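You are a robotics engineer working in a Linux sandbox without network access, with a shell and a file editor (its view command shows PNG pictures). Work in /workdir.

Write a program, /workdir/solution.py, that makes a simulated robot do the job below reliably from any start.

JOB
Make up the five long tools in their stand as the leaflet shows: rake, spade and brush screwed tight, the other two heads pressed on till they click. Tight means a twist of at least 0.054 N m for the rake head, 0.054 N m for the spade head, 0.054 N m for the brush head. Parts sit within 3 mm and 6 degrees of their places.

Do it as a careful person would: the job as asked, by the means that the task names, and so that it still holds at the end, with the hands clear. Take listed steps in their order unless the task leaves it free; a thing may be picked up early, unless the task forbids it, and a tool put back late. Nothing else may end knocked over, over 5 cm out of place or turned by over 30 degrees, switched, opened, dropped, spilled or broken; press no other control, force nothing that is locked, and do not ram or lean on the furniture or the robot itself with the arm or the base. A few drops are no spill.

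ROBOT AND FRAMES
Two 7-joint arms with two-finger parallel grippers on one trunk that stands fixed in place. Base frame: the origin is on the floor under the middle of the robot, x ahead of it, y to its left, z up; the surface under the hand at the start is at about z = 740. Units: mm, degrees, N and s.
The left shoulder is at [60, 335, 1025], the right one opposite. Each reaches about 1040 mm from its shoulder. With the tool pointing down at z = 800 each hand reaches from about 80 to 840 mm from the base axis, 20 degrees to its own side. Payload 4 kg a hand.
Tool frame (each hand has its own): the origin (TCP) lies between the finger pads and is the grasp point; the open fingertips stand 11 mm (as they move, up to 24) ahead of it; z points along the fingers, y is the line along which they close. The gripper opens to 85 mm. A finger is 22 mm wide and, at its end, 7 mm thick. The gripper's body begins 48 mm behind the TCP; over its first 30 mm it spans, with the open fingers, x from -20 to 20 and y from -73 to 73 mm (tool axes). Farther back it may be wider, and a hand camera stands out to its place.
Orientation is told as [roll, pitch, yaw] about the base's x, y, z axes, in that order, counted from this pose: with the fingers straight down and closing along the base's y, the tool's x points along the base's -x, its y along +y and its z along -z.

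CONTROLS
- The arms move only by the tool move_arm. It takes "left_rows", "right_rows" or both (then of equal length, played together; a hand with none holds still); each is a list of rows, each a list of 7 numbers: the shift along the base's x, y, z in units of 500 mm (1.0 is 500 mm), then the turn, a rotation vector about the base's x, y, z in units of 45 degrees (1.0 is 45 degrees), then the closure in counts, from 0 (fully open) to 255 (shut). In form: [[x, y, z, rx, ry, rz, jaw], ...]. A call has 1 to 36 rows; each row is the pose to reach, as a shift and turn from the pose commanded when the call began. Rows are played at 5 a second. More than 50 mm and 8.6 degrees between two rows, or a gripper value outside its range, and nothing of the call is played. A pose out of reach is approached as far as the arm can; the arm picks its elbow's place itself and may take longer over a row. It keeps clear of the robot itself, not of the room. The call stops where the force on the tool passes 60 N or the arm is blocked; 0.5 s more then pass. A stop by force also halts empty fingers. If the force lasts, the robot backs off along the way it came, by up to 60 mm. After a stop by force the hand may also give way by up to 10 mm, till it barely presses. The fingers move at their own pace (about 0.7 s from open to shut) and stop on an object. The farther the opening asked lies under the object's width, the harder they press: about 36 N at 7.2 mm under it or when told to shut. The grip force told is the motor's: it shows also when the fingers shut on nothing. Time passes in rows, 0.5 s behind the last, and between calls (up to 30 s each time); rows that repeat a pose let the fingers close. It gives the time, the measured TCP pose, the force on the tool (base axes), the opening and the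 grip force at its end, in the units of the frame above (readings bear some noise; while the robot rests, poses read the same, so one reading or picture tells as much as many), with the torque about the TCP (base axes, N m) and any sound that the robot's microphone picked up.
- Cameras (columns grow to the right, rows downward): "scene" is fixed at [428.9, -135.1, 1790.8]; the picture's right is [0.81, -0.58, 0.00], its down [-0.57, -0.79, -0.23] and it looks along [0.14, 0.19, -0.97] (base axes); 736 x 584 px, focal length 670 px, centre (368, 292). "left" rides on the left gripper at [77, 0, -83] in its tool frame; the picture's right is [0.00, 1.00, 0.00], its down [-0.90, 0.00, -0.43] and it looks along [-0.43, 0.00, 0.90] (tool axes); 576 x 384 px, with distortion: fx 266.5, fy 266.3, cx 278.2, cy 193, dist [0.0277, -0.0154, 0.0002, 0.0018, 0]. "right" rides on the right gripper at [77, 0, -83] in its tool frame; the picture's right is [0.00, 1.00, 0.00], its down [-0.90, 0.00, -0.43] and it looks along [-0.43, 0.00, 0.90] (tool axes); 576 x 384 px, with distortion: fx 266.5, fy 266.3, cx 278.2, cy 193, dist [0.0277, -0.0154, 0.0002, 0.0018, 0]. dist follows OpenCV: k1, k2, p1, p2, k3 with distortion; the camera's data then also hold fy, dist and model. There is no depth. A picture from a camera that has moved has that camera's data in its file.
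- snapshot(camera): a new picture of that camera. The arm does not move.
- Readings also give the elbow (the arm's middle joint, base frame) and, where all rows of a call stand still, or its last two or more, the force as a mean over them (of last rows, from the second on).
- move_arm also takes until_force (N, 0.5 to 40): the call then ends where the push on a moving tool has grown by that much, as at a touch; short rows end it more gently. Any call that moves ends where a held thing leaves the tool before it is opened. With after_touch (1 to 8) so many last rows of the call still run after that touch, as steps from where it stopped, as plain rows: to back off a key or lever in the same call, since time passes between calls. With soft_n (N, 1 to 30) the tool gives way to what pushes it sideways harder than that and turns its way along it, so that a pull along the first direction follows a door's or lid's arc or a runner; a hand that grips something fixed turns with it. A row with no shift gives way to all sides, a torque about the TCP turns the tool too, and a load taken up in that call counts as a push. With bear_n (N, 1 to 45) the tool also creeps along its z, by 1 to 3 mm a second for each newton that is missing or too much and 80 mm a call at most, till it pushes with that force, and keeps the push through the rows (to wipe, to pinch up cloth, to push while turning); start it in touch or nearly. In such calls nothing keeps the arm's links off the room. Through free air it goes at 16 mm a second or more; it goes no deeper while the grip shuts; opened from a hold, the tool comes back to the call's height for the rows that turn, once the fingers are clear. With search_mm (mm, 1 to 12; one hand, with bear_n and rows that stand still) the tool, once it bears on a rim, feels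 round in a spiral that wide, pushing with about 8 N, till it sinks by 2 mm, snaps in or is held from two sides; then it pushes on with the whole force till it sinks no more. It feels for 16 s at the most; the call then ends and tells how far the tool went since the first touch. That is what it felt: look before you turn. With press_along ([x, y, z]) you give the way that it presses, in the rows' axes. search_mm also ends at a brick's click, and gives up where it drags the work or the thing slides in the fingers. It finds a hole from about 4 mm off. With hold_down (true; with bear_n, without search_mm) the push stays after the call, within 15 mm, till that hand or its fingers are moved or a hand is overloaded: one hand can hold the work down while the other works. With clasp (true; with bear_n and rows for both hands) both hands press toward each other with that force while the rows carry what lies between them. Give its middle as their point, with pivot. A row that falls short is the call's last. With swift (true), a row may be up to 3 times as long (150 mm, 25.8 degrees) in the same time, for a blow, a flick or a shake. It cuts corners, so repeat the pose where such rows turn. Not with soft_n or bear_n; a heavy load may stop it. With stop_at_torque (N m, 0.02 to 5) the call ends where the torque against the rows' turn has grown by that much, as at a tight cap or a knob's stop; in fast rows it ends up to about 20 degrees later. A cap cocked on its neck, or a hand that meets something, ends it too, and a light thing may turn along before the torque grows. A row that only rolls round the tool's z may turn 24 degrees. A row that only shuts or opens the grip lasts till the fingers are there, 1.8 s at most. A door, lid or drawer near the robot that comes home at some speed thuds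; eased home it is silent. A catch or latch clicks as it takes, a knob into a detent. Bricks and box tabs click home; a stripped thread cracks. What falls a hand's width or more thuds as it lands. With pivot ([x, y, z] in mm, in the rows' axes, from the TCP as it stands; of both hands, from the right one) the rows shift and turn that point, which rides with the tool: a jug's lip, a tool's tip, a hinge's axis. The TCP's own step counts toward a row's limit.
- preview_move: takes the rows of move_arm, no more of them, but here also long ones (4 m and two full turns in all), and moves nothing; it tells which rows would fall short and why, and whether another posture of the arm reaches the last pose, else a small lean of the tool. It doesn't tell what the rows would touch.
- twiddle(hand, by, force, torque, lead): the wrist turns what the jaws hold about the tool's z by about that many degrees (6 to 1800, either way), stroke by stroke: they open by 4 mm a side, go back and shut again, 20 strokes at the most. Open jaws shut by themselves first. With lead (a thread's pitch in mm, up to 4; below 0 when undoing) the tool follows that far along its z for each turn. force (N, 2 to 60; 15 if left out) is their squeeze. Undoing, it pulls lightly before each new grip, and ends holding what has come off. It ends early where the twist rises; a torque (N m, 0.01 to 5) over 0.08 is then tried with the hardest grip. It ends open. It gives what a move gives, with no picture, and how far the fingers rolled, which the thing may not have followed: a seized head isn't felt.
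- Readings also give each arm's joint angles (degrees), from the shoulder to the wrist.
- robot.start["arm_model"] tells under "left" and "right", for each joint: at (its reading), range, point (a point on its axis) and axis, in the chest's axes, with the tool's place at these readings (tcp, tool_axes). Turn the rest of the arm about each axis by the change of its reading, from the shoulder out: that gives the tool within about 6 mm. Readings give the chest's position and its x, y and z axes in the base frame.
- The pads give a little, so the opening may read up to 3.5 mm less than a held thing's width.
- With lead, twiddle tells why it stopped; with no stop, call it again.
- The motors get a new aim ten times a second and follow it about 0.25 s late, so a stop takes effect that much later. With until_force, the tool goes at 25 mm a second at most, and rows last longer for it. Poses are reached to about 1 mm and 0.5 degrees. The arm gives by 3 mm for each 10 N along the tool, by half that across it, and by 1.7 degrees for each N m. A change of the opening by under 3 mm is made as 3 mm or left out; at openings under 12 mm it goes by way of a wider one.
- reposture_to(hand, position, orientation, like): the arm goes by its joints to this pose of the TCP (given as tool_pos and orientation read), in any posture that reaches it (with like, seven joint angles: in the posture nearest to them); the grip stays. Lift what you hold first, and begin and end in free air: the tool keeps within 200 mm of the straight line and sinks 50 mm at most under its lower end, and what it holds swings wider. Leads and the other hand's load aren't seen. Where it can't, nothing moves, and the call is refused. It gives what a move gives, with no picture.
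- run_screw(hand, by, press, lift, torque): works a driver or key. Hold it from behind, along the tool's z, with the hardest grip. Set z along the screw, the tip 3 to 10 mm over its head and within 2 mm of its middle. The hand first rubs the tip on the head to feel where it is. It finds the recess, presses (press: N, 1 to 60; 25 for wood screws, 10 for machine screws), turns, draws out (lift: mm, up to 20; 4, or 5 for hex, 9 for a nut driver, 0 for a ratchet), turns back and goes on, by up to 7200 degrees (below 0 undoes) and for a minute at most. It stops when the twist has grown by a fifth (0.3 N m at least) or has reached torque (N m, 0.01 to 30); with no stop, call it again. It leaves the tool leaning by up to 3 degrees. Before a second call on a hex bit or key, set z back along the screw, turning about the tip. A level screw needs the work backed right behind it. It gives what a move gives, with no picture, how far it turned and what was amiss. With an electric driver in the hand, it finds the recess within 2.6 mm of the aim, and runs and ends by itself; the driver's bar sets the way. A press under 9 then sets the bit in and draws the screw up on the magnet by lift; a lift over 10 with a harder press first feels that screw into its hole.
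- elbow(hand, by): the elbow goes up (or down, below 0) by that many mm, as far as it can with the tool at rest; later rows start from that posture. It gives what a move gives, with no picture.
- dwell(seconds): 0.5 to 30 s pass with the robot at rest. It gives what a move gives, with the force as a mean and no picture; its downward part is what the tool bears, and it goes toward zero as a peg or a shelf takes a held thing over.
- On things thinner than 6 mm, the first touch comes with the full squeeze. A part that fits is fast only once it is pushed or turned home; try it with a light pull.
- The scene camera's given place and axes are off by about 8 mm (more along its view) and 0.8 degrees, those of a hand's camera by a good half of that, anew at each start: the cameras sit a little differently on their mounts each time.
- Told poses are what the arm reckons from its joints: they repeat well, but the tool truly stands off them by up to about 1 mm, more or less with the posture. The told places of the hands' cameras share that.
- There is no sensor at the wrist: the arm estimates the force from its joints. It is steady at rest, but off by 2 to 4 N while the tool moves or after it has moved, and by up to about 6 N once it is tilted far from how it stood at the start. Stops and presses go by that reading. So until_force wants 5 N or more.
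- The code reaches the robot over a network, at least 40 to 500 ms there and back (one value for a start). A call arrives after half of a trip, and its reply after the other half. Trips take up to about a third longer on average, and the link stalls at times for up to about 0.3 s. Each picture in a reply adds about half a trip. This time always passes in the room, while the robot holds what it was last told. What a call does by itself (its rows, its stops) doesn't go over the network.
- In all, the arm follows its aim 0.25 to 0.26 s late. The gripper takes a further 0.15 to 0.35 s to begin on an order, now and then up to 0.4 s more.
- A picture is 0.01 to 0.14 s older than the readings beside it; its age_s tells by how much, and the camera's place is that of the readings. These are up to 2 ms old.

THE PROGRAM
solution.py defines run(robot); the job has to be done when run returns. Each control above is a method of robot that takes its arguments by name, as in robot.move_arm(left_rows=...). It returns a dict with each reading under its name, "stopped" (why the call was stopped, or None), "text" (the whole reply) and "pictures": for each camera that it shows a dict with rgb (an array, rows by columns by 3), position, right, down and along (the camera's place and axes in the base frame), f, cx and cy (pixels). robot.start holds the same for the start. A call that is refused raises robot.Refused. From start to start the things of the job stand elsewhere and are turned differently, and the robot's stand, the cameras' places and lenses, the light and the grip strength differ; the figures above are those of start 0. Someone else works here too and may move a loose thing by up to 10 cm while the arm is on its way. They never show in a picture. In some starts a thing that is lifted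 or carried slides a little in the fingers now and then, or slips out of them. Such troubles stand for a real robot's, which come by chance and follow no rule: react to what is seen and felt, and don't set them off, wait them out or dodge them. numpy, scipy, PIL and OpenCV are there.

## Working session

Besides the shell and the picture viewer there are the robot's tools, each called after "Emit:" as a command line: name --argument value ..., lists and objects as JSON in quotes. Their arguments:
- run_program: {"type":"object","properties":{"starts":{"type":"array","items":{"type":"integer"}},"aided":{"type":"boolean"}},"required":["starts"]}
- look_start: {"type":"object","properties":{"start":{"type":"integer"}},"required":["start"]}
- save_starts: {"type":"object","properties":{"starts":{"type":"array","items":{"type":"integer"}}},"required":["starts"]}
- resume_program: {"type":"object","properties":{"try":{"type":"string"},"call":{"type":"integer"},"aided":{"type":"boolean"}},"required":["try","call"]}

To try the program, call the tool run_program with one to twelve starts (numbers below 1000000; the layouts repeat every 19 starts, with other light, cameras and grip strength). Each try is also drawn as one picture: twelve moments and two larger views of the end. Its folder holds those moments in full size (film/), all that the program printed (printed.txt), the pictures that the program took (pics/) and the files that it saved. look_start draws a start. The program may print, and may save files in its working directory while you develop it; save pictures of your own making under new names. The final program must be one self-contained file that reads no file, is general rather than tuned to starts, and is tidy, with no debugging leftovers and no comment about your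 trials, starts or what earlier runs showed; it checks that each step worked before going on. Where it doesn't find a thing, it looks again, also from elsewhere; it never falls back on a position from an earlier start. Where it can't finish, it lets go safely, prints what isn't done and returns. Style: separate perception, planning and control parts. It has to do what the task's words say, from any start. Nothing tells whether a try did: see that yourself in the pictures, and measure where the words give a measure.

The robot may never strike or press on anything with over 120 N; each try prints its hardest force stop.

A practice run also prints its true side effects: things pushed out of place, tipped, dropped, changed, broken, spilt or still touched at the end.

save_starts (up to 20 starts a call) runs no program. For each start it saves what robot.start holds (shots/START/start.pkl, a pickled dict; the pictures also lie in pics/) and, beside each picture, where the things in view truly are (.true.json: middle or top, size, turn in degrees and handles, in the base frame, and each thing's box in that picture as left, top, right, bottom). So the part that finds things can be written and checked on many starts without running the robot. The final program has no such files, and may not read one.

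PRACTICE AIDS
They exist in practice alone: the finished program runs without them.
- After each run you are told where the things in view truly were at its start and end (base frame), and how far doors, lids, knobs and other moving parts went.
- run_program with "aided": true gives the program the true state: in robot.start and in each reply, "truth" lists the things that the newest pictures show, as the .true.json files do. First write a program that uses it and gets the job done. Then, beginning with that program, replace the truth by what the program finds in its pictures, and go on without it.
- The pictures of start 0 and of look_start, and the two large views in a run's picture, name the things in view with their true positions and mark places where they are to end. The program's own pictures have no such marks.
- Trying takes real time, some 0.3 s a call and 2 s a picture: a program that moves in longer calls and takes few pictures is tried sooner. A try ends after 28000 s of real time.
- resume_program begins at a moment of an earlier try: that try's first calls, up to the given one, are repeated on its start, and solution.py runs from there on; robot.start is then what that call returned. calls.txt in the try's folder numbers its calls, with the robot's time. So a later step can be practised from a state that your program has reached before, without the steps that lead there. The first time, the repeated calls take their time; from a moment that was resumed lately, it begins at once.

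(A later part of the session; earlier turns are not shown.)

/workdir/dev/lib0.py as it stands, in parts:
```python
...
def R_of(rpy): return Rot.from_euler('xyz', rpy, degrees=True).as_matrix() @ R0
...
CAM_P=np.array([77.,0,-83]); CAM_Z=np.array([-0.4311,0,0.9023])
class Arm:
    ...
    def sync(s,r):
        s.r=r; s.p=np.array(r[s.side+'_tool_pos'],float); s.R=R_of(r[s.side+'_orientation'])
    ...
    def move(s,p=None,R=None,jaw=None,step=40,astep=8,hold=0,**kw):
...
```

Emit:
run_program --starts '[0]' --aided true

```text
start 0: the program ran to its end; ended at 17 s after 10 calls; force stops 0; side effects: none; picture: runs/003_start0/film.png
truly, at the start (base frame, mm): tool stand middle [697.0, -33.0, 761.0], turned -96.0 degrees; red tool handle middle [540.0, -37.0, 748.0], turned -94.0 degrees; ferrule middle [721.0, 176.0, 747.0], turned -27.0 degrees; yellow tool handle middle [529.0, 101.0, 748.0], turned -86.0 degrees; ferrule middle [782.0, 318.0, 747.0], turned -53.0 degrees; green tool handle middle [520.0, -84.0, 748.0], turned -92.0 degrees; ferrule middle [431.0, 9.0, 747.0], turned -123.0 degrees; blue tool handle middle [533.0, 58.0, 748.0], turned -85.0 degrees; ferrule middle [622.0, 143.0, 747.0], turned -64.0 degrees; white tool handle middle [545.0, 0.0, 748.0], turned -90.0 degrees; ferrule middle [553.0, 227.0, 747.0], turned 42.0 degrees; rake head middle [797.0, -1.0, 745.0], turned 146.0 degrees; spade head middle [652.0, -228.0, 745.0], turned 94.0 degrees; brush head middle [572.0, -188.0, 747.0], turned 147.0 degrees; tamper head middle [689.0, -328.0, 751.0], turned 179.0 degrees; wiper head middle [544.0, -318.0, 748.0], turned 98.0 degrees
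truly, at the end (base frame, mm): tool stand middle [697.0, -33.0, 761.0], turned -96.0 degrees; red tool handle middle [540.0, -37.0, 748.0], turned -94.0 degrees; ferrule middle [721.0, 176.0, 747.0], turned -27.0 degrees; yellow tool handle middle [529.0, 101.0, 748.0], turned -86.0 degrees; ferrule middle [782.0, 318.0, 747.0], turned -53.0 degrees; green tool handle middle [520.0, -84.0, 748.0], turned -92.0 degrees; ferrule middle [431.0, 9.0, 747.0], turned -123.0 degrees; blue tool handle middle [533.0, 58.0, 748.0], turned -85.0 degrees; ferrule middle [622.0, 143.0, 747.0], turned -64.0 degrees; white tool handle middle [545.0, 0.0, 748.0], turned -90.0 degrees; ferrule middle [553.0, 227.0, 747.0], turned 42.0 degrees; rake head middle [797.0, -1.0, 745.0], turned 146.0 degrees; spade head middle [652.0, -228.0, 745.0], turned 94.0 degrees; brush head middle [572.0, -188.0, 747.0], turned 147.0 degrees; tamper head middle [689.0, -328.0, 751.0], turned 179.0 degrees; wiper head middle [544.0, -318.0, 748.0], turned 98.0 degrees
right_orientation: [0.1, -0.1, 0.0]
right_wrist_force: [0.3, 1.0, 1.3]
right_torque: [-0.11, 0.06, -0.1]
right_gripper_width: 85.1
right_grasp_force: 0.0
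right_joint angles: [-23.3, 31.4, -59.7, 85.3, 27.2, 78.9, 142.0]
right_elbow: [254.0, -423.0, 1387.1]
left joints allow a turn about the tool's z of: [40.0, -360.0]
chest position: [0.1, 0.0, 1024.8]
chest axes: [[1.0, 0.0, 0.0], [0.0, 1.0, 0.0], [0.0, 0.0, 1.0]]
dict_keys(['stopped', 'text', 'time_s', 'left_tool_pos', 'left_orientation', 'left_wrist_force', 'left_torque', 'left_gripper_width', 'left_grasp_force', 'left_joint angles', 'left_elbow', 'right_tool_pos', 'right_orientation', 'right_wrist_force', 'right_torque', 'right_gripper_width', 'right_grasp_force', 'right_joint angles', 'right_elbow', "left joints allow a turn about the tool's z of", 'chest position', 'chest axes', 'truth', 'pictures']) dict_keys([])
[680, 40, 1000] None [790.4, 40.0, 975.6] [-0.3, -34.6, -0.1] [24.4, 61.1, -37.1, 35.6, 58.3, 65.9, 128.9]
[790, -100, 1020] None [899.2, -100.5, 996.2] [0.0, -35.3, -0.1] [18.1, 71.5, -40.3, 4.2, 52.0, 72.2, 158.7]
[790, 0, 1020] None [899.1, -98.7, 995.2] [0.0, -35.3, -0.1] [18.4, 71.7, -40.2, 3.7, 52.1, 72.4, 158.8]
[790, 90, 1020] None [897.6, -89.3, 995.4] [0.1, -35.4, 0.2] [19.6, 72.5, -40.1, 1.6, 51.9, 73.0, 159.4]
[790, 180, 1020] None [896.0, -80.2, 994.2] [0.2, -35.7, 0.1] [20.6, 72.8, -39.7, 1.1, 52.0, 72.9, 158.8]
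[740, 170, 900] None [846.3, -90.8, 874.4] [0.2, -35.6, 0.1] [11.5, 61.5, -26.8, 52.5, 52.7, 43.3, 130.5]
[740, 40, 900] None [846.6, -220.5, 874.5] [0.3, -35.7, 0.0] [-3.0, 57.4, -29.9, 63.8, 53.7, 35.4, 136.2]
[730, -90, 900] None [836.6, -349.1, 875.0] [0.2, -35.7, 0.1] [-18.2, 56.2, -34.7, 69.2, 52.0, 31.0, 147.6]
time_s: 17.0
left_tool_pos: [450.2, 419.7, 1049.8]
left_orientation: [0.0, 0.0, 0.0]
left_wrist_force: [1.3, -0.8, -0.9]
left_torque: [0.22, 0.12, 0.12]
left_gripper_width: 85.1
left_grasp_force: 0.0
left_joint angles: [-52.5, 21.1, -55.5, 89.5, 17.6, 78.7, 175.3]
left_elbow: [143.2, 451.0, 1418.9]
right_tool_pos: [836.6, -349.1, 875.0]
right_orientation: [0.2, -35.7, 0.1]
right_wrist_force: [0.1, 1.2, 0.0]
right_torque: [0.1, -0.02, 0.08]
right_gripper_width: 85.1
right_grasp_force: 0.0
right_joint angles: [-18.2, 56.2, -34.7, 69.2, 52.0, 31.0, 147.6]
right_elbow: [387.8, -445.1, 1262.0]
right joints allow a turn about the tool's z of: [360.0, -30.0]
chest position: [0.1, 0.0, 1024.8]
chest axes: [[1.0, 0.0, 0.0], [0.0, 1.0, 0.0], [0.0, 0.0, 1.0]]
taken
```

```bash
cd /workdir; ls runs/003_start0 runs/003_start0/*/; head -c 3000 runs/003_start0/printed.txt; cat runs/003_start0/calls.txt; cat dev/lib0.py > solution.py; cat >> solution.py <<'E'
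def run(robot):
    L=Arm(robot,'left'); A=Arm(robot,'right')
    r=L.move([450,420,1050])
    R=R_of([0,-30,0])
    def campose(c,R): return np.array(c)-R@CAM_P
    def go(A,c,R):
        r=A.move(campose(c,R),R,jaw=0)
        A.sync(r)
        print(c,r['stopped'],r[A.side+'_tool_pos'],r[A.side+'_orientation'],r[A.side+'_joint angles'])
        robot.snapshot(camera=A.side)
    for c in ([700,20,1000],[780,-110,1010],[770,-20,1010],[760,-100,910],[750,20,900]):
        go(A,c,R)
    A.move([500,-350,1000],R_of([0,0,0]))
    for c in ([780,100,1010],[790,170,1010],[770,170,900],[760,60,900]):
        go(L,c,R)
    L.move([450,420,1050],R_of([0,0,0]))
    R=R_of([0,25,0])
    for c in ([652,-228,860],[572,-188,860],[689,-328,860],[544,-318,860],[797,-1,880],[590,-20,860],[480,-20,860]):
        go(A,c,R)
E
```

```text
runs/003_start0:
calls.txt
film
film.png
pics
printed.txt
solution.py

runs/003_start0/film/:
00_0s.png
01_0s.png
02_6s.png
03_6s.png
04_6s.png
05_11s.png
06_11s.png
07_17s.png
08_17s.png
09_17s.png
10_17s.png
11_17s.png

runs/003_start0/pics/:
000_left.json
000_left.png
000_right.json
000_right.png
000_scene.json
000_scene.png
013_right.json
013_right.png
dict_keys(['stopped', 'text', 'time_s', 'left_tool_pos', 'left_orientation', 'left_wrist_force', 'left_torque', 'left_gripper_width', 'left_grasp_force', 'left_joint angles', 'left_elbow', 'right_tool_pos', 'right_orientation', 'right_wrist_force', 'right_torque', 'right_gripper_width', 'right_grasp_force', 'right_joint angles', 'right_elbow', 'chest position', 'chest axes', 'truth', 'pictures', 'arm_model'])
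[{'name': 'tool stand', 'centre': [697.0, -33.0, 761.0], 'size': [294.0, 80.0, 42.0], 'yaw': -96.0, 'tilt': 0, 'foot_top_z': [740.0, 782.0]}, {'name': 'red tool handle', 'centre': [540.0, -37.0, 748.0], 'size': [16.0, 16.0, 160.0], 'yaw': -94.0, 'tilt': 90, 'foot_top_z': [740.0, 756.0]}, {'name': 'ferrule', 'centre': [721.0, 176.0, 747.0], 'size': [16.0, 16.0, 15.0], 'yaw': -27.0, 'tilt': 0, 'foot_top_z': [740.0, 755.0]}, {'name': 'yellow tool handle', 'centre': [529.0, 101.0, 748.0], 'size': [16.0, 16.0, 160.0], 'yaw': -86.0, 'tilt': 90, 'foot_top_z': [740.0, 756.0]}, {'name': 'ferrule', 'centre': [782.0, 318.0, 747.0], 'size': [16.0, 16.0, 15.0], 'yaw': -53.0, 'tilt': 0, 'foot_top_z': [740.0, 755.0]}, {'name': 'green tool handle', 'centre': [520.0, -84.0, 748.0], 'size': [16.0, 16.0, 160.0], 'yaw': -92.0, 'tilt': 90, 'foot_top_z': [740.0, 756.0]}, {'name': 'ferrule', 'centre': [431.0, 9.0, 747.0], 'size': [16.0, 16.0, 15.0], 'yaw': -123.0, 'tilt': 0, 'foot_top_z': [740.0, 755.0]}, {'name': 'blue tool handle', 'centre': [533.0, 58.0, 748.0], 'size': [16.0, 16.0, 160.0], 'yaw': -85.0, 'tilt': 90, 'foot_top_z': [740.0, 756.0]}, {'name': 'ferrule', 'centre': [622.0, 143.0, 747.0], 'size': [16.0, 16.0, 15.0], 'yaw': -64.0, 'tilt': 0, 'foot_top_z': [740.0, 755.0]}, {'name': 'white tool handle', 'centre': [545.0, 0.0, 748.0], 'size': [16.0, 16.0, 160.0], 'yaw': -90.0, 'tilt': 90, 'foot_top_z': [740.0, 756.0]}, {'name': 'ferrule', 'centre': [553.0, 227.0, 747.0], 'size': [16.0, 16.0, 15.0], 'yaw': 42.0, 'tilt': 0, 'foot_top_z': [740.0, 755.0]}, {'name': 'rake head', 'centre': [797.0, -1.0, 745.0], 'size': [28.0, 14.0, 44.0], 'yaw': 146.0, 'tilt': 101, 'foot_top_z': [734.0, 756.0]}, {'name': 'spade head', 'centre': [652.0, -228.0, 745.0], 'size': [24.0, 14.0, 52.0], 'yaw': 94.0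, 'tilt': 99, 'foot_top_z': [734.0, 756.0]}, {'name': 'brush head', 'centre': [572.0, -188.0, 747.0], 'size': [15.0, 15.0, 40.0], 'yaw': 147.0, 'tilt': 89, 'foot_top_z': [738.0, 756.0]}, {'name': 'tamper head', 'centre': [689.0, -328.0, 751.0], 'size': [27.0, 27.0, 42.0], 'yaw': 179.0, 'tilt': 83, 'foot_top_z': [735.0, 768.0]}, {'name': 'wiper head', 'centre': [544.0, -318.0, 748.0], 'size': [28.0, 16.0, 46.0], 'yaw': 98.0, 'tilt': 90, 'foot_top_z': [740.0, 756.0]}]
time_s: 3.1
left_tool_pos: [450.3, 420.0, 1049.8]
left_orientation: [0.0, 0.0, 0.0]
left_wrist_force: [0.6, -1.6, -0.9]
left_torque: [0.33, 0.11, 0.05]
left_gripper_width: 85.1
left_grasp_force: 0.0
left_joint angles: [-52.5, 21.1, -55.5, 89.5, 17.6, 78.6, 175.3]
left_elbow: [142.8, 452.0, 1418.8]
right_tool_pos: 1 3.1 s move_arm
2 6.0 s move_arm
3 8.0 s move_arm
4 8.9 s move_arm
5 10.0 s move_arm
6 11.0 s move_arm
7 13.1 s move_arm
8 14.8 s move_arm
9 17.0 s move_arm
10 17.2 s snapshot
```

Emit:
run_program --starts '[0]' --aided true

```text
start 0: the program ran to its end; ended at 53 s after 35 calls; force stops 1, the hardest at 60 N; side effects: tool stand is still touched; picture: runs/004_start0/film.png
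truly, at the start (base frame, mm): tool stand middle [697.0, -33.0, 761.0], turned -96.0 degrees; red tool handle middle [540.0, -37.0, 748.0], turned -94.0 degrees; ferrule middle [721.0, 176.0, 747.0], turned -27.0 degrees; yellow tool handle middle [529.0, 101.0, 748.0], turned -86.0 degrees; ferrule middle [782.0, 318.0, 747.0], turned -53.0 degrees; green tool handle middle [520.0, -84.0, 748.0], turned -92.0 degrees; ferrule middle [431.0, 9.0, 747.0], turned -123.0 degrees; blue tool handle middle [533.0, 58.0, 748.0], turned -85.0 degrees; ferrule middle [622.0, 143.0, 747.0], turned -64.0 degrees; white tool handle middle [545.0, 0.0, 748.0], turned -90.0 degrees; ferrule middle [553.0, 227.0, 747.0], turned 42.0 degrees; rake head middle [797.0, -1.0, 745.0], turned 146.0 degrees; spade head middle [652.0, -228.0, 745.0], turned 94.0 degrees; brush head middle [572.0, -188.0, 747.0], turned 147.0 degrees; tamper head middle [689.0, -328.0, 751.0], turned 179.0 degrees; wiper head middle [544.0, -318.0, 748.0], turned 98.0 degrees
truly, at the end (base frame, mm): tool stand middle [650.0, 126.0, 761.0], turned -122.0 degrees; red tool handle middle [498.0, -4.0, 748.0], turned -46.0 degrees; yellow tool handle middle [524.0, 106.0, 748.0], turned -78.0 degrees; ferrule middle [782.0, 318.0, 747.0], turned -53.0 degrees; green tool handle middle [519.0, -82.0, 748.0], turned -89.0 degrees; ferrule middle [431.0, 9.0, 747.0], turned -123.0 degrees; blue tool handle middle [521.0, 73.0, 748.0], turned -63.0 degrees; ferrule middle [611.0, 154.0, 747.0], turned -34.0 degrees; white tool handle middle [513.0, 29.0, 748.0], turned -50.0 degrees; ferrule middle [553.0, 227.0, 747.0], turned 42.0 degrees; rake head middle [797.0, -1.0, 745.0], turned 146.0 degrees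; spade head middle [637.0, -249.0, 745.0], turned 123.0 degrees; brush head middle [572.0, -188.0, 747.0], turned 147.0 degrees; tamper head middle [689.0, -328.0, 751.0], turned 179.0 degrees; wiper head middle [544.0, -318.0, 748.0], turned 98.0 degrees; leaflet middle [962.0, 49.0, 873.0], turned -94.0 degrees
[700, 20, 1000] None [807.8, 20.1, 966.4] [0.0, -29.7, -0.2] [24.7, 66.4, -38.7, 21.4, 53.9, 73.1, 140.1]
[780, -110, 1010] None [882.3, -103.1, 975.8] [0.1, -30.6, 0.1] [18.4, 72.8, -40.2, 2.0, 49.9, 76.7, 160.6]
[770, -20, 1010] None [879.9, -93.9, 975.9] [0.2, -30.7, 0.2] [19.1, 72.8, -40.0, 1.9, 49.9, 76.7, 160.1]
[760, -100, 910] None [868.7, -99.9, 876.1] [-0.1, -30.2, 0.3] [10.9, 69.1, -36.4, 33.7, 51.4, 57.6, 144.0]
[750, 20, 900] None [857.3, 9.1, 866.8] [-0.1, -30.0, -0.2] [27.6, 81.5, -34.8, 1.4, 49.5, 71.1, 149.8]
[780, 100, 1010] None [878.9, 106.0, 976.9] [0.0, -30.0, 0.1] [18.1, 72.4, -37.8, 2.4, 47.3, 77.5, 160.6]
[790, 170, 1010] None [897.0, 169.8, 976.9] [-0.3, -29.8, -0.1] [12.8, 72.8, -38.9, 1.1, 45.2, 77.2, 166.8]
[770, 170, 900] None [878.4, 171.9, 866.8] [0.4, -30.1, -0.2] [4.2, 67.4, -34.2, 39.3, 47.9, 52.9, 147.9]
[760, 60, 900] None [869.6, 60.5, 867.3] [-0.2, -30.0, 0.1] [16.5, 72.4, -32.2, 25.5, 47.1, 60.1, 145.1]
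[652, -228, 860] None [670.0, -238.7, 774.0] [0.0, 22.5, -0.4] [6.4, 86.8, -36.4, 2.9, 32.8, 113.0, 170.7]
[572, -188, 860] None [612.0, -193.9, 759.1] [1.0, 24.3, -0.5] [0.5, 76.4, -39.4, 38.9, 28.9, 94.9, 155.3]
[689, -328, 860] None [658.2, -248.4, 754.0] [0.6, 25.2, 0.9] [5.8, 89.1, -35.5, 2.2, 32.0, 114.1, 173.0]
[544, -318, 860] None [582.6, -317.3, 754.4] [0.0, 24.3, -0.4] [-12.8, 70.8, -37.5, 55.2, 30.9, 87.5, 161.0]
[797, -1, 880] None [654.5, -222.6, 754.7] [-0.5, 25.2, -0.3] [7.6, 88.3, -34.7, 4.2, 30.5, 113.1, 169.1]
[590, -20, 860] None [648.2, -152.5, 759.2] [1.1, 24.1, -0.4] [13.2, 89.0, -49.6, 1.7, 41.9, 112.9, 163.3]
[480, -20, 860] stopped in row 5 (right hand): the force on the tool passed its limit at 60 N (the readings are from after the stop); the commanded pose is now the measured one [543.1, -45.3, 760.2] [1.2, 23.7, -1.1] [8.1, 76.7, -53.8, 49.0, 36.6, 88.9, 134.0]
```

```bash
cd /workdir; ls runs/004_start0/pics/*.png; cat > dev/mont.py <<'E'
import sys,cv2,numpy as np
# usage: mont.py out cols scale files...
out=sys.argv[1];cols=int(sys.argv[2]);sc=float(sys.argv[3]);fs=sys.argv[4:]
ims=[]
for f in fs:
    im=cv2.imread(f)
    im=cv2.resize(im,None,fx=sc,fy=sc,interpolation=cv2.INTER_CUBIC if sc>1 else cv2.INTER_AREA)
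    cv2.putText(im,f.split('/')[-1][:-4],(5,18),0,0.55,(255,0,255),2)
    ims.append(im)
H=max(i.shape[0] for i in ims);W=max(i.shape[1] for i in ims)
rows=(len(ims)+cols-1)//cols
M=np.zeros((rows*H,cols*W,3),np.uint8)
for k,i in enumerate(ims): M[k//cols*H:k//cols*H+i.shape[0],k%cols*W:k%cols*W+i.shape[1]]=i
cv2.imwrite(out,M)
E
f=($(ls runs/004_start0/pics/*.png | grep -v 000_)); python3 dev/mont.py dev/a.png 2 1.5 ${f[@]:0:4};  python3 dev/mont.py dev/b.png 2 1.5 ${f[@]:5:4}; python3 dev/mont.py dev/c.png 2 1.5 ${f[@]:9:4}
```

```text
runs/004_start0/pics/000_left.png
runs/004_start0/pics/000_right.png
runs/004_start0/pics/000_scene.png
runs/004_start0/pics/004_right.png
runs/004_start0/pics/006_right.png
runs/004_start0/pics/008_right.png
runs/004_start0/pics/011_right.png
runs/004_start0/pics/013_right.png
runs/004_start0/pics/017_left.png
runs/004_start0/pics/020_left.png
runs/004_start0/pics/022_left.png
runs/004_start0/pics/024_left.png
runs/004_start0/pics/028_right.png
runs/004_start0/pics/031_right.png
runs/004_start0/pics/033_right.png
runs/004_start0/pics/035_right.png
runs/004_start0/pics/038_right.png
runs/004_start0/pics/040_right.png
runs/004_start0/pics/043_right.png
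```

View /workdir/dev/a.png

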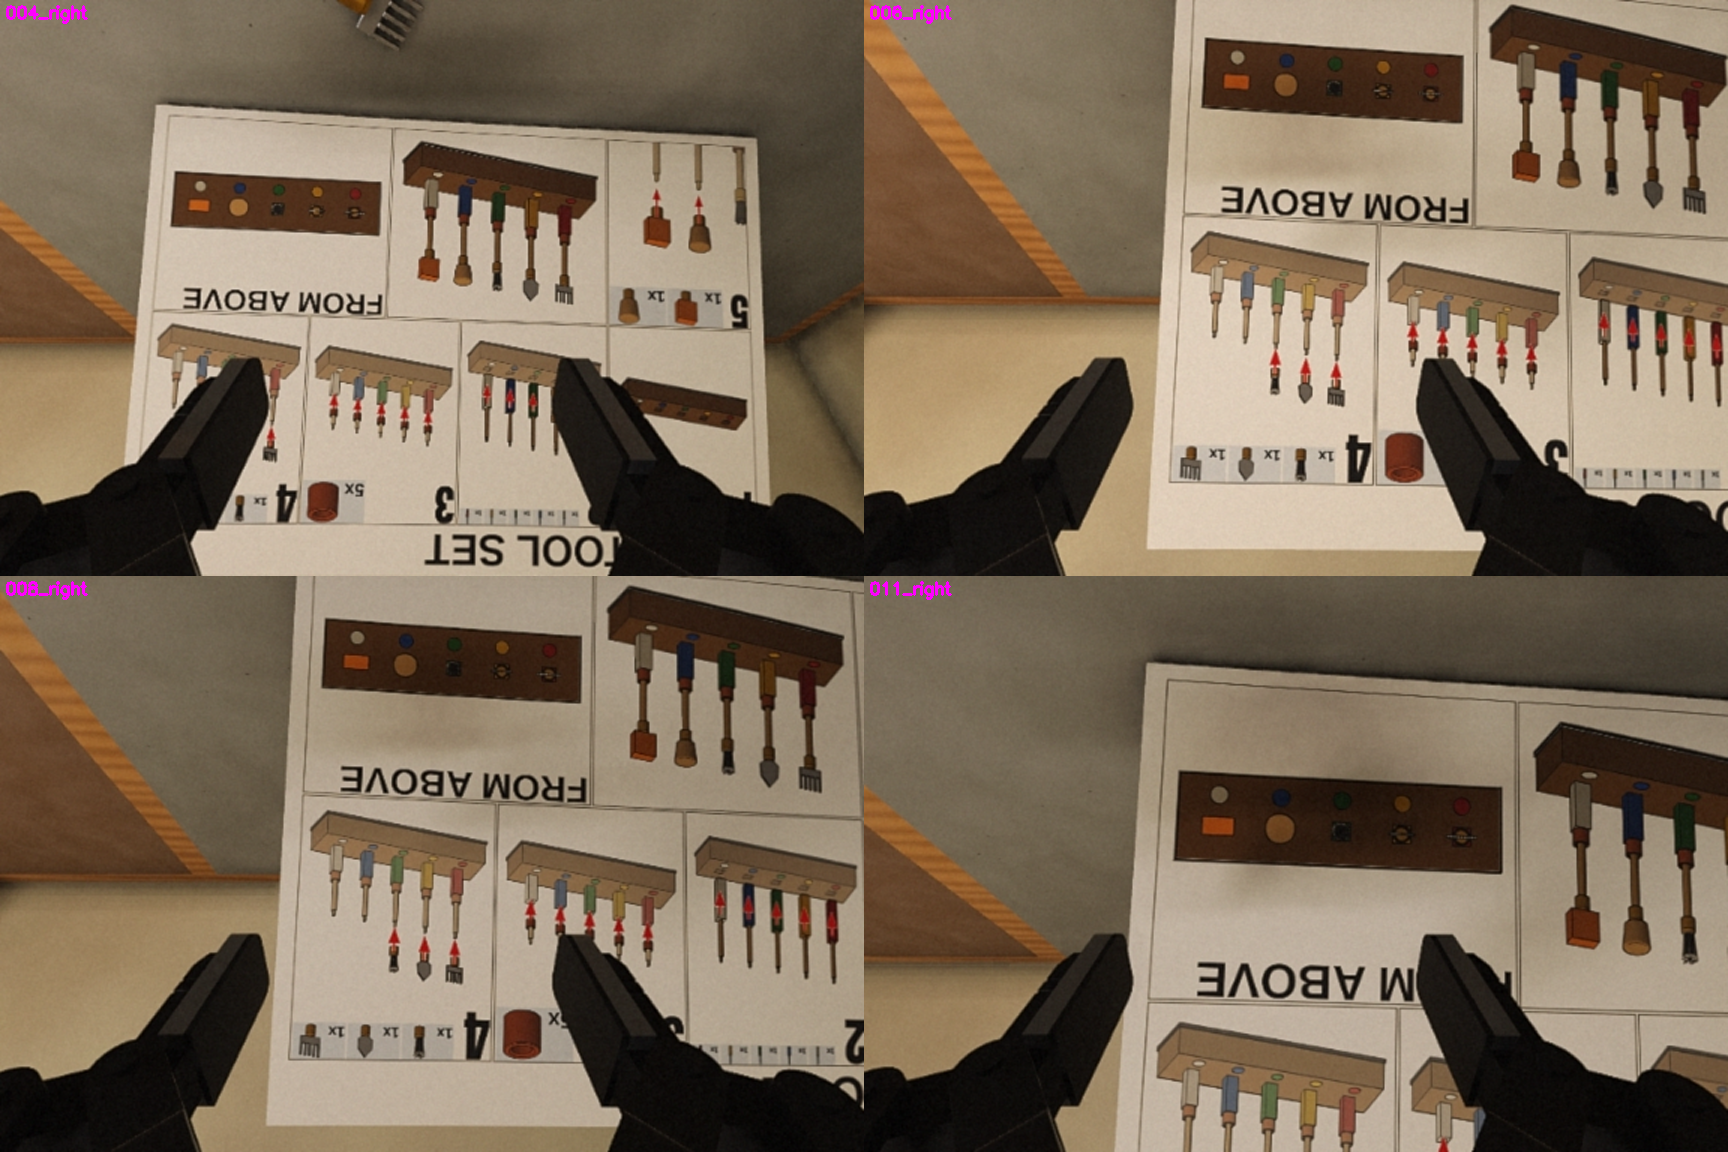

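View /workdir/dev/b.png

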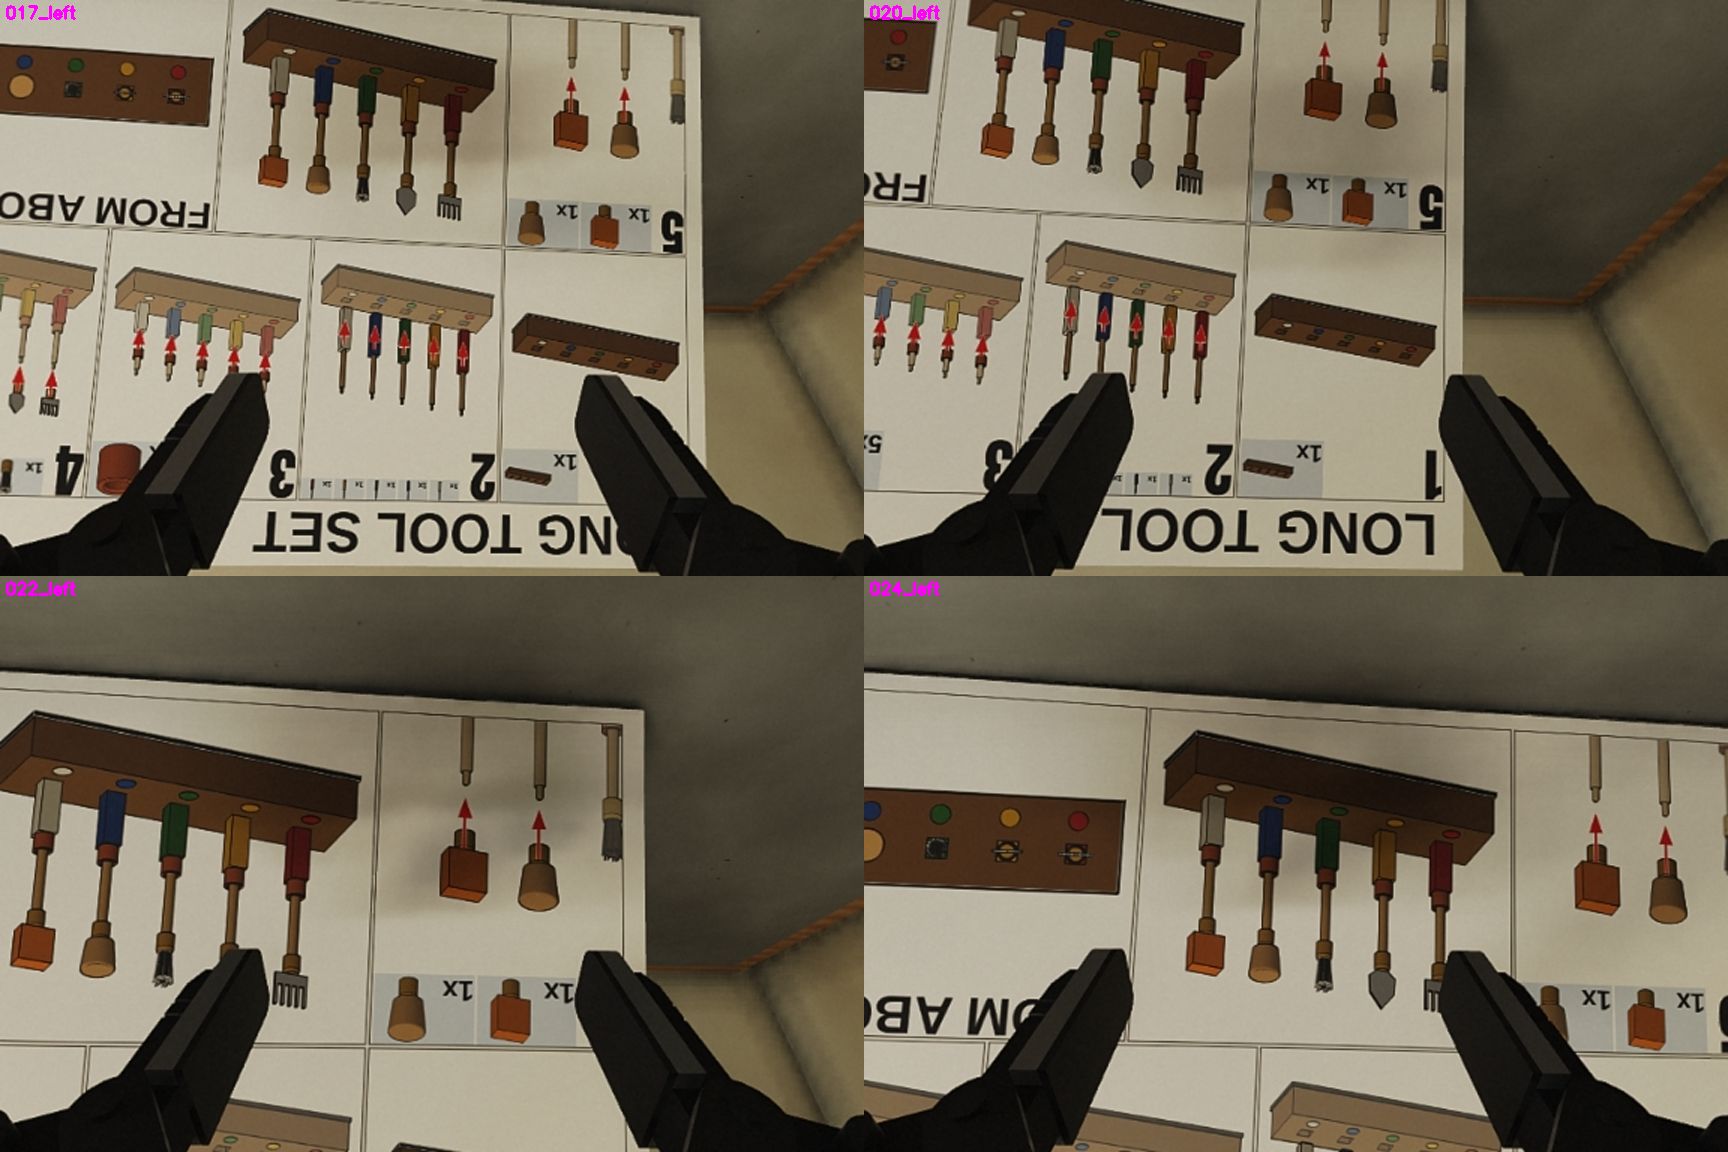

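View /workdir/dev/c.png

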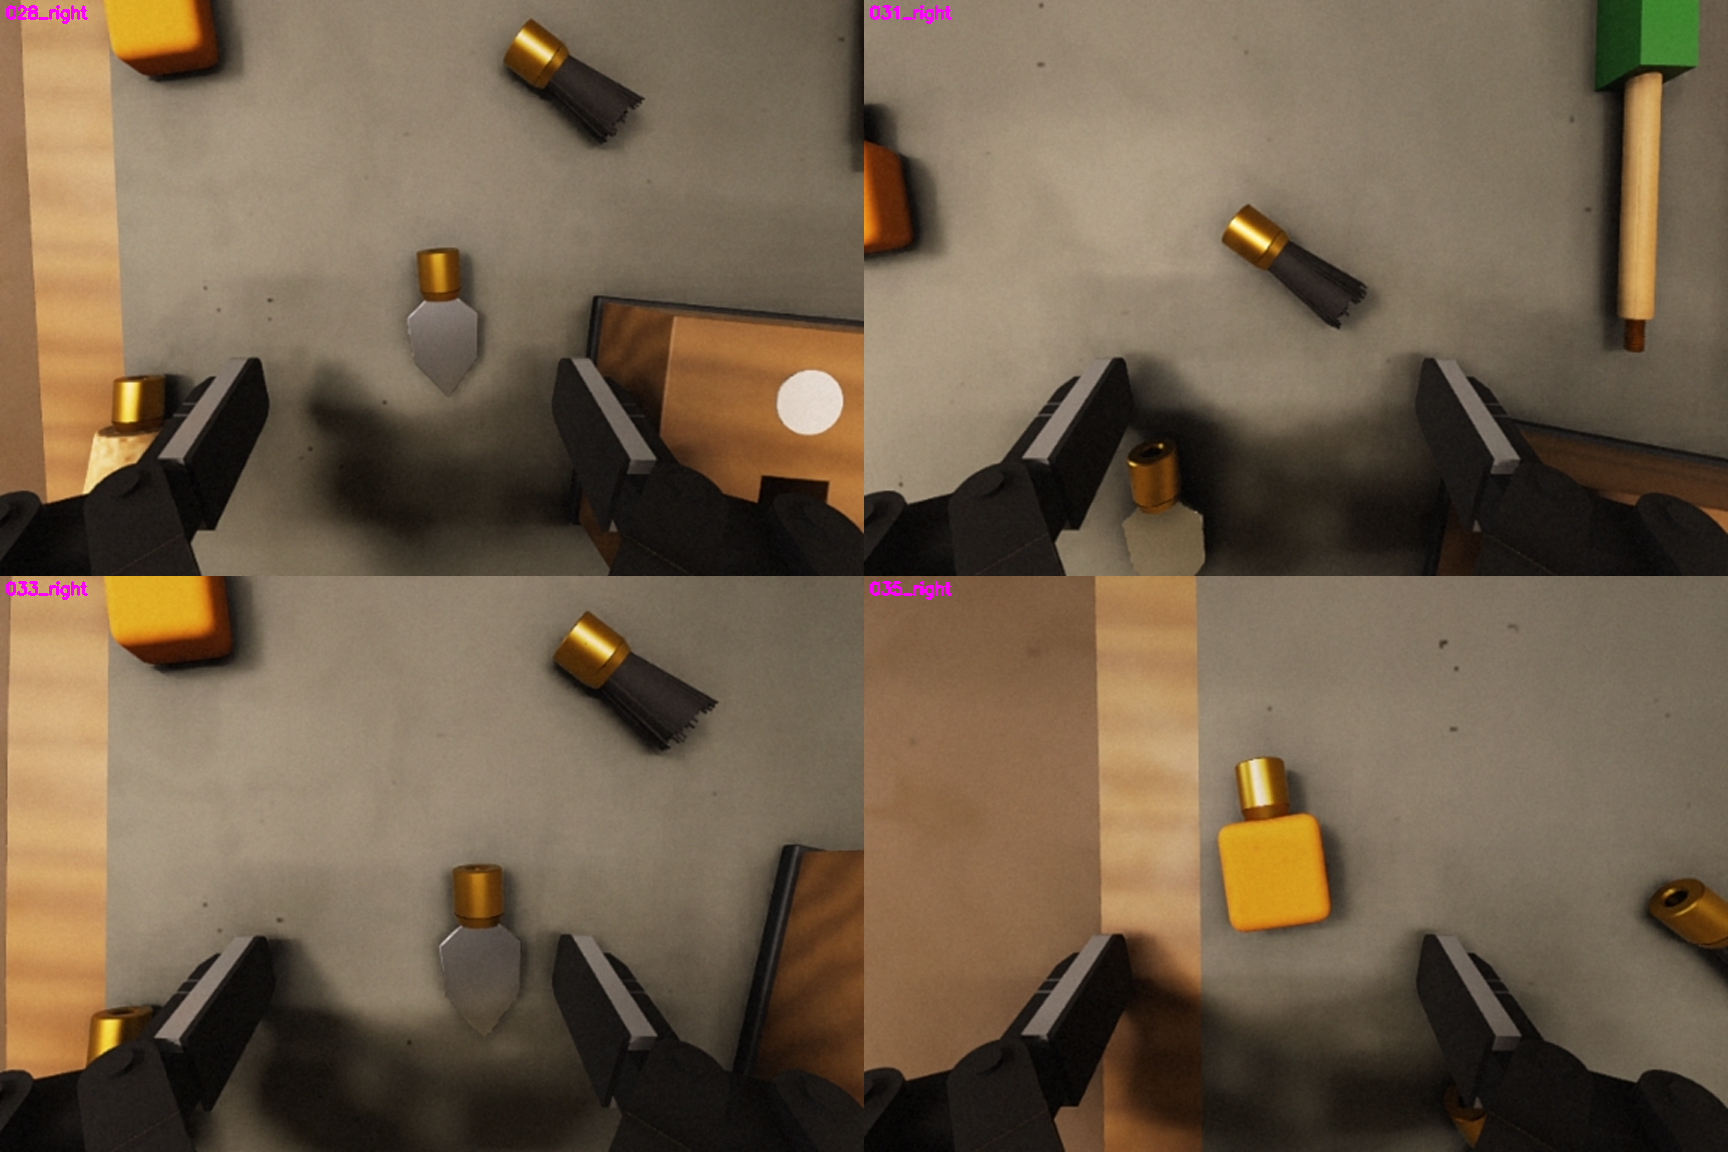

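```bash
cd /workdir; cat > dev/kin.py <<'E'
import numpy as np, pickle
from scipy.spatial.transform import Rotation as Rot
R0=np.diag([-1.,1,-1])
def R_of(rpy): return Rot.from_euler('xyz', rpy, degrees=True).as_matrix() @ R0
class Kin:
    def __init__(s,start,side):
        m=start['arm_model'][side]; s.at=np.array(m['at']); s.rng=np.array(m['range']); c=np.array(start['chest position'])
        s.pt=np.array(m['point'])+c; s.ax=np.array(m['axis']); s.ax/=np.linalg.norm(s.ax,axis=1)[:,None]
        s.tcp=np.array(m['tcp'])+c; s.Rt=np.array(m['tool_axes']).T
    def fk(s,q):
        R=np.eye(3);t=np.zeros(3);P=[];A=[]
        for i in range(7):
            P.append(R@s.pt[i]+t);A.append(R@s.ax[i])
            Ri=Rot.from_rotvec(s.ax[i]*np.radians(q[i]-s.at[i])).as_matrix()
            t=t+R@(s.pt[i]-Ri@s.pt[i]);R=R@Ri
        return R@s.tcp+t,R@s.Rt,np.array(P),np.array(A)
if __name__=='__main__':
    st=pickle.load(open('/workdir/shots/0/start.pkl','rb'))
    for side in ('left','right'):
        k=Kin(st,side)
        p,R,P,A=k.fk(np.zeros(7)); print(side,p.round(1),R.round(2),P.round(1),A.round(2),sep='\n')
    k=Kin(st,'right')
    for q in ([24.7, 66.4, -38.7, 21.4, 53.9, 73.1, 140.1],[-12.8, 70.8, -37.5, 55.2, 30.9, 87.5, 161.0]):
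        print(k.fk(q)[0])
    for s in range(19):
        st=pickle.load(open(f'/workdir/shots/{s}/start.pkl','rb'))
        k=Kin(st,'left');p,R,P,A=k.fk(np.zeros(7));print(s,p.round(1),P[1].round(1))
E
python3 dev/kin.py
cat >> dev/lib0.py <<'E'
import pickle
LOG=[]
def snap(robot,cam,tag=''):
    r=robot.snapshot(camera=cam)
    LOG.append((tag,cam,r))
    return r
def dump():
    pickle.dump(LOG,open('log.pkl','wb'))
def brief(r,side):
    return '%s p=%s o=%s F=%s T=%s w=%s g=%s q=%s | %s'%(r['time_s'],r[side+'_tool_pos'],r[side+'_orientation'],r[side+'_wrist_force'],r[side+'_torque'],r[side+'_gripper_width'],r[side+'_grasp_force'],r[side+'_joint angles'],r['stopped'])
def turn(A,p,yaw_from,yaw_to,pitch=0):
    n=int(np.ceil(abs(yaw_to-yaw_from)/100)) or 1
    p0=A.p.copy()
    for k in range(1,n+1):
        r=A.move(p0+(np.array(p)-p0)*k/n,R_of([0,pitch,yaw_from+(yaw_to-yaw_from)*k/n]))
    return r
E
cat dev/lib0.py > solution.py; cat >> solution.py <<'E'
def run(robot):
    L=Arm(robot,'left'); A=Arm(robot,'right')
    LOG.append(('start',None,robot.start))
    L.move([450,420,1050])
    def v(A,p,o,tag=''):
        r=A.move(p,R_of(o)); print(tag,brief(r,A.side)); A.sync(r); snap(robot,A.side,tag)
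    v(A,[650,-60,900],[0,0,0],'cal')
    v(A,[660,-60,830],[0,0,0],'cal')
    v(A,[690,-90,830],[0,0,-90],'cal')
    v(A,[690,-60,900],[0,0,-90],'cal')
    v(A,[680,-60,900],[0,-20,-135],'cal')
    v(A,[700,-60,860],[0,25,-180],'cal')
    v(A,[700,-100,820],[0,25,-180],'cal')
    v(A,[620,-40,880],[0,50,-180],'cal')
    v(A,[620,-40,880],[0,80,-180],'cal')
    v(A,[600,-40,900],[0,25,-180],'cal')
    v(A,[570,-40,790],[0,25,-180],'handle')
    v(A,[470,-40,790],[0,25,-180],'handle')
    v(A,[420,10,780],[0,25,-180],'ferr')
    v(A,[450,-100,950],[0,25,-180],'')
    # look at the other hand
    L.move([500,150,950])
    v(A,[500,-80,950],[0,65,-90],'hand')
    v(A,[500,-30,950],[0,65,-90],'hand')
    L.move(jaw=255,hold=5); snap(robot,'right','hand'); snap(robot,'left','own')
    L.move(R=R_of([0,0,90]),jaw=0,hold=5); snap(robot,'right','hand'); snap(robot,'left','own')
    for j in (140,200,255):
        r=L.move(jaw=j,hold=5); print(j,brief(r,'left')); snap(robot,'right','hand'); snap(robot,'left','own')
    L.move(jaw=0)
    A.move([450,-300,1000])
    L.move(R=R_of([0,0,0]))
    v(L,[553,227,800],[0,0,0],'ferr')
    v(L,[553,227,765],[0,0,0],'ferr')
    v(L,[535,227,770],[0,-25,0],'ferr')
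    dump()
E
```

```text
left
[  60.1  328.7 2069.4]
[[-1. -0.  0.]
 [ 0. -1. -0.]
 [ 0. -0.  1.]]
[[  60.1  330.   896.4]
 [  60.1  335.4 1024.8]
 [  60.1  341.8 1235.1]
 [  60.1  335.4 1445.6]
 [  60.2  329.  1654. ]
 [  60.1  328.8 1759.9]
 [  60.1  328.7 1927.4]]
[[ 0.  0. -1.]
 [-0.  1.  0.]
 [-0. -0.  1.]
 [ 0.  1.  0.]
 [ 0.  0.  1.]
 [ 0.  1.  0.]
 [ 0. -0.  1.]]
right
[  60.  -328.7 2069.4]
[[-1. -0. -0.]
 [ 0. -1.  0.]
 [-0.  0.  1.]]
[[  60.1 -330.   896.4]
 [  60.1 -335.3 1024.8]
 [  60.2 -341.8 1235.2]
 [  60.1 -335.3 1445.6]
 [  60.1 -329.  1654. ]
 [  60.1 -328.8 1759.9]
 [  60.1 -328.7 1927.4]]
[[ 0.  0.  1.]
 [ 0.  1.  0.]
 [-0. -0. -1.]
 [ 0.  1.  0.]
 [ 0. -0. -1.]
 [ 0.  1. -0.]
 [ 0. -0. -1.]]
[807.90625579  20.15424257 966.88382394]
[ 583.15709242 -316.78188772  754.02098557]
0 [  60.1  328.7 2069.4] [  60.1  335.4 1024.8]
1 [  60.1  328.5 2069.6] [  60.   335.2 1024.9]
2 [  60.   328.7 2069.4] [  60.   335.4 1024.8]
3 [  59.9  328.8 2069.3] [  60.1  335.3 1024.6]
4 [  60.   328.8 2069.4] [  59.8  335.5 1024.8]
5 [  59.9  328.7 2069.5] [  60.   335.4 1024.9]
6 [  60.   328.6 2069.4] [  60.   335.3 1024.7]
7 [  60.3  328.7 2069.4] [  60.2  335.5 1024.8]
8 [  59.8  328.6 2069.4] [  59.9  335.4 1024.8]
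9 [  60.2  328.5 2069.5] [  60.2  335.3 1024.8]
10 [  59.8  328.7 2069.5] [  59.9  335.5 1024.8]
11 [  59.9  328.6 2069.6] [  59.9  335.3 1025. ]
12 [  59.9  328.5 2069.4] [  60.   335.4 1024.7]
13 [  60.   328.7 2069.6] [  59.9  335.4 1024.9]
14 [  60.1  328.7 2069.4] [  60.1  335.3 1024.8]
15 [  60.   328.7 2069.5] [  60.   335.5 1024.8]
16 [  60.1  328.6 2069.6] [  60.   335.4 1025. ]
17 [  60.1  328.7 2069.5] [  60.   335.5 1024.9]
18 [  60.   328.5 2069.3] [  60.   335.3 1024.7]
```

Emit:
run_program --starts '[0]' --aided true

```text
start 0: the program ran to its end; ended at 75 s after 58 calls; force stops 0; side effects: none; picture: runs/005_start0/film.png
truly, at the start (base frame, mm): tool stand middle [697.0, -33.0, 761.0], turned -96.0 degrees; red tool handle middle [540.0, -37.0, 748.0], turned -94.0 degrees; ferrule middle [721.0, 176.0, 747.0], turned -27.0 degrees; yellow tool handle middle [529.0, 101.0, 748.0], turned -86.0 degrees; ferrule middle [782.0, 318.0, 747.0], turned -53.0 degrees; green tool handle middle [520.0, -84.0, 748.0], turned -92.0 degrees; ferrule middle [431.0, 9.0, 747.0], turned -123.0 degrees; blue tool handle middle [533.0, 58.0, 748.0], turned -85.0 degrees; ferrule middle [622.0, 143.0, 747.0], turned -64.0 degrees; white tool handle middle [545.0, 0.0, 748.0], turned -90.0 degrees; ferrule middle [553.0, 227.0, 747.0], turned 42.0 degrees; rake head middle [797.0, -1.0, 745.0], turned 146.0 degrees; spade head middle [652.0, -228.0, 745.0], turned 94.0 degrees; brush head middle [572.0, -188.0, 747.0], turned 147.0 degrees; tamper head middle [689.0, -328.0, 751.0], turned 179.0 degrees; wiper head middle [544.0, -318.0, 748.0], turned 98.0 degrees
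truly, at the end (base frame, mm): tool stand middle [697.0, -33.0, 761.0], turned -96.0 degrees; red tool handle middle [540.0, -37.0, 748.0], turned -94.0 degrees; ferrule middle [721.0, 176.0, 747.0], turned -27.0 degrees; yellow tool handle middle [529.0, 101.0, 748.0], turned -86.0 degrees; ferrule middle [782.0, 318.0, 747.0], turned -53.0 degrees; green tool handle middle [520.0, -84.0, 748.0], turned -92.0 degrees; ferrule middle [431.0, 9.0, 747.0], turned -123.0 degrees; blue tool handle middle [533.0, 58.0, 748.0], turned -85.0 degrees; ferrule middle [622.0, 143.0, 747.0], turned -64.0 degrees; white tool handle middle [545.0, 0.0, 748.0], turned -90.0 degrees; ferrule middle [553.0, 227.0, 747.0], turned 42.0 degrees; rake head middle [797.0, -1.0, 745.0], turned 146.0 degrees; spade head middle [652.0, -228.0, 745.0], turned 94.0 degrees; brush head middle [572.0, -188.0, 747.0], turned 147.0 degrees; tamper head middle [689.0, -328.0, 751.0], turned 179.0 degrees; wiper head middle [544.0, -318.0, 748.0], turned 98.0 degrees
 w=85.1 g=0.0 q=[23.3, 49.0, -1.6, 80.8, 23.7, 29.2, -42.8] | None
cal 20.6 p=[620.5, -39.5, 881.1] o=[0.3, 49.9, 179.9] F=[1.1, 0.5, -0.3] T=[0.04, -0.04, -0.04] w=85.1 g=0.0 q=[75.1, 50.0, 52.1, 109.4, 24.9, -4.2, -74.5] | None
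cal 22.6 p=[619.9, -40.3, 879.4] o=[0.6, 80.1, -179.3] F=[0.2, 0.8, -0.7] T=[0.2, -0.08, -0.1] w=85.1 g=0.1 q=[94.8, 93.3, 76.7, 118.3, -7.7, -24.4, -87.2] | None
cal 26.0 p=[600.3, -39.7, 900.0] o=[0.0, 25.2, 179.7] F=[0.1, 1.2, -0.8] T=[-0.05, -0.17, -0.05] w=85.1 g=0.1 q=[39.7, 36.0, 7.0, 90.2, 17.9, 34.4, -48.1] | None
handle 28.4 p=[570.6, -40.0, 790.3] o=[-0.1, 24.6, -179.8] F=[-0.7, 2.1, 0.1] T=[-0.22, -0.22, -0.22] w=85.1 g=0.1 q=[45.1, 44.5, 12.5, 99.9, 19.9, 17.4, -55.4] | None
handle 30.1 p=[469.7, -40.3, 790.6] o=[-0.1, 25.3, 180.0] F=[1.9, 1.3, 0.4] T=[-0.05, 0.15, -0.07] w=85.1 g=0.2 q=[62.9, 40.3, 23.9, 115.9, 18.9, 8.8, -64.8] | None
ferr 31.6 p=[419.8, 10.6, 779.9] o=[0.3, 25.0, 180.0] F=[0.1, 0.7, 0.4] T=[-0.02, 0.02, -0.18] w=85.1 g=0.1 q=[74.2, 42.8, 26.3, 114.1, 14.9, 12.6, -70.7] | None
 34.5 p=[449.5, -100.4, 949.4] o=[0.0, 24.9, -179.9] F=[-1.0, 1.8, 0.6] T=[-0.27, -0.1, -0.04] w=85.1 g=0.0 q=[61.0, 14.9, 24.3, 116.1, 17.6, 31.7, -52.0] | None
hand 41.8 p=[499.9, -79.8, 949.5] o=[-0.7, 64.8, -90.5] F=[2.2, 1.9, -3.1] T=[0.38, -0.14, 0.51] w=85.1 g=0.0 q=[-45.1, 81.3, -88.5, 105.4, 31.3, 36.2, 58.3] | None
hand 43.3 p=[500.3, -29.7, 950.2] o=[-0.1, 65.3, -90.1] F=[1.2, 1.1, -2.1] T=[0.4, -0.11, 0.35] w=85.1 g=0.1 q=[-38.8, 79.5, -86.2, 105.7, 31.9, 29.4, 55.5] | None
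140 55.5 p=[500.2, 149.5, 949.7] o=[0.0, -0.1, 90.1] F=[0.8, -1.4, -0.1] T=[0.22, 0.1, 0.09] w=38.0 g=0.1 q=[5.5, 30.1, -26.0, 88.1, 14.1, 65.1, 55.5] | None
200 58.5 p=[500.2, 149.5, 949.7] o=[0.0, -0.1, 90.1] F=[1.0, -1.4, -0.2] T=[0.23, 0.13, 0.08] w=17.9 g=0.1 q=[5.5, 30.1, -26.0, 88.1, 14.1, 65.1, 55.5] | None
255 61.5 p=[500.2, 149.4, 949.7] o=[0.0, -0.1, 90.1] F=[1.0, -1.3, -0.3] T=[0.2, 0.13, 0.06] w=0.0 g=28.3 q=[5.5, 30.1, -26.0, 88.1, 14.1, 65.1, 55.5] | None
ferr 71.0 p=[553.1, 227.4, 799.2] o=[0.0, 0.1, 0.0] F=[0.9, -1.7, 1.2] T=[0.27, 0.01, 0.17] w=85.1 g=0.1 q=[-12.0, 50.3, -40.6, 92.1, 39.0, 52.6, 137.1] | None
ferr 72.3 p=[553.6, 226.2, 766.3] o=[0.0, 0.0, 0.0] F=[0.2, -2.3, 0.3] T=[0.34, -0.12, 0.09] w=85.1 g=0.0 q=[-10.6, 53.2, -38.3, 93.1, 41.4, 48.7, 135.1] | None
ferr 74.9 p=[534.7, 227.0, 769.4] o=[0.1, -25.2, 0.0] F=[-0.2, -2.1, -0.3] T=[0.46, 0.03, 0.23] w=85.1 g=0.0 q=[41.3, 43.4, 34.8, 124.6, 63.0, -16.7, 95.2] | None
```

```bash
cd /workdir; ls runs/005_start0 ; f=($(ls runs/005_start0/pics/*.png | grep -v 000_)); echo ${#f[@]}; python3 dev/mont.py dev/a.png 3 1 ${f[@]:0:9};  python3 dev/mont.py dev/b.png 3 1 ${f[@]:9:9}; python3 dev/mont.py dev/c.png 3 1 ${f[@]:18:12}
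```

```text
calls.txt
film
film.png
log.pkl
pics
printed.txt
solution.py
29
```

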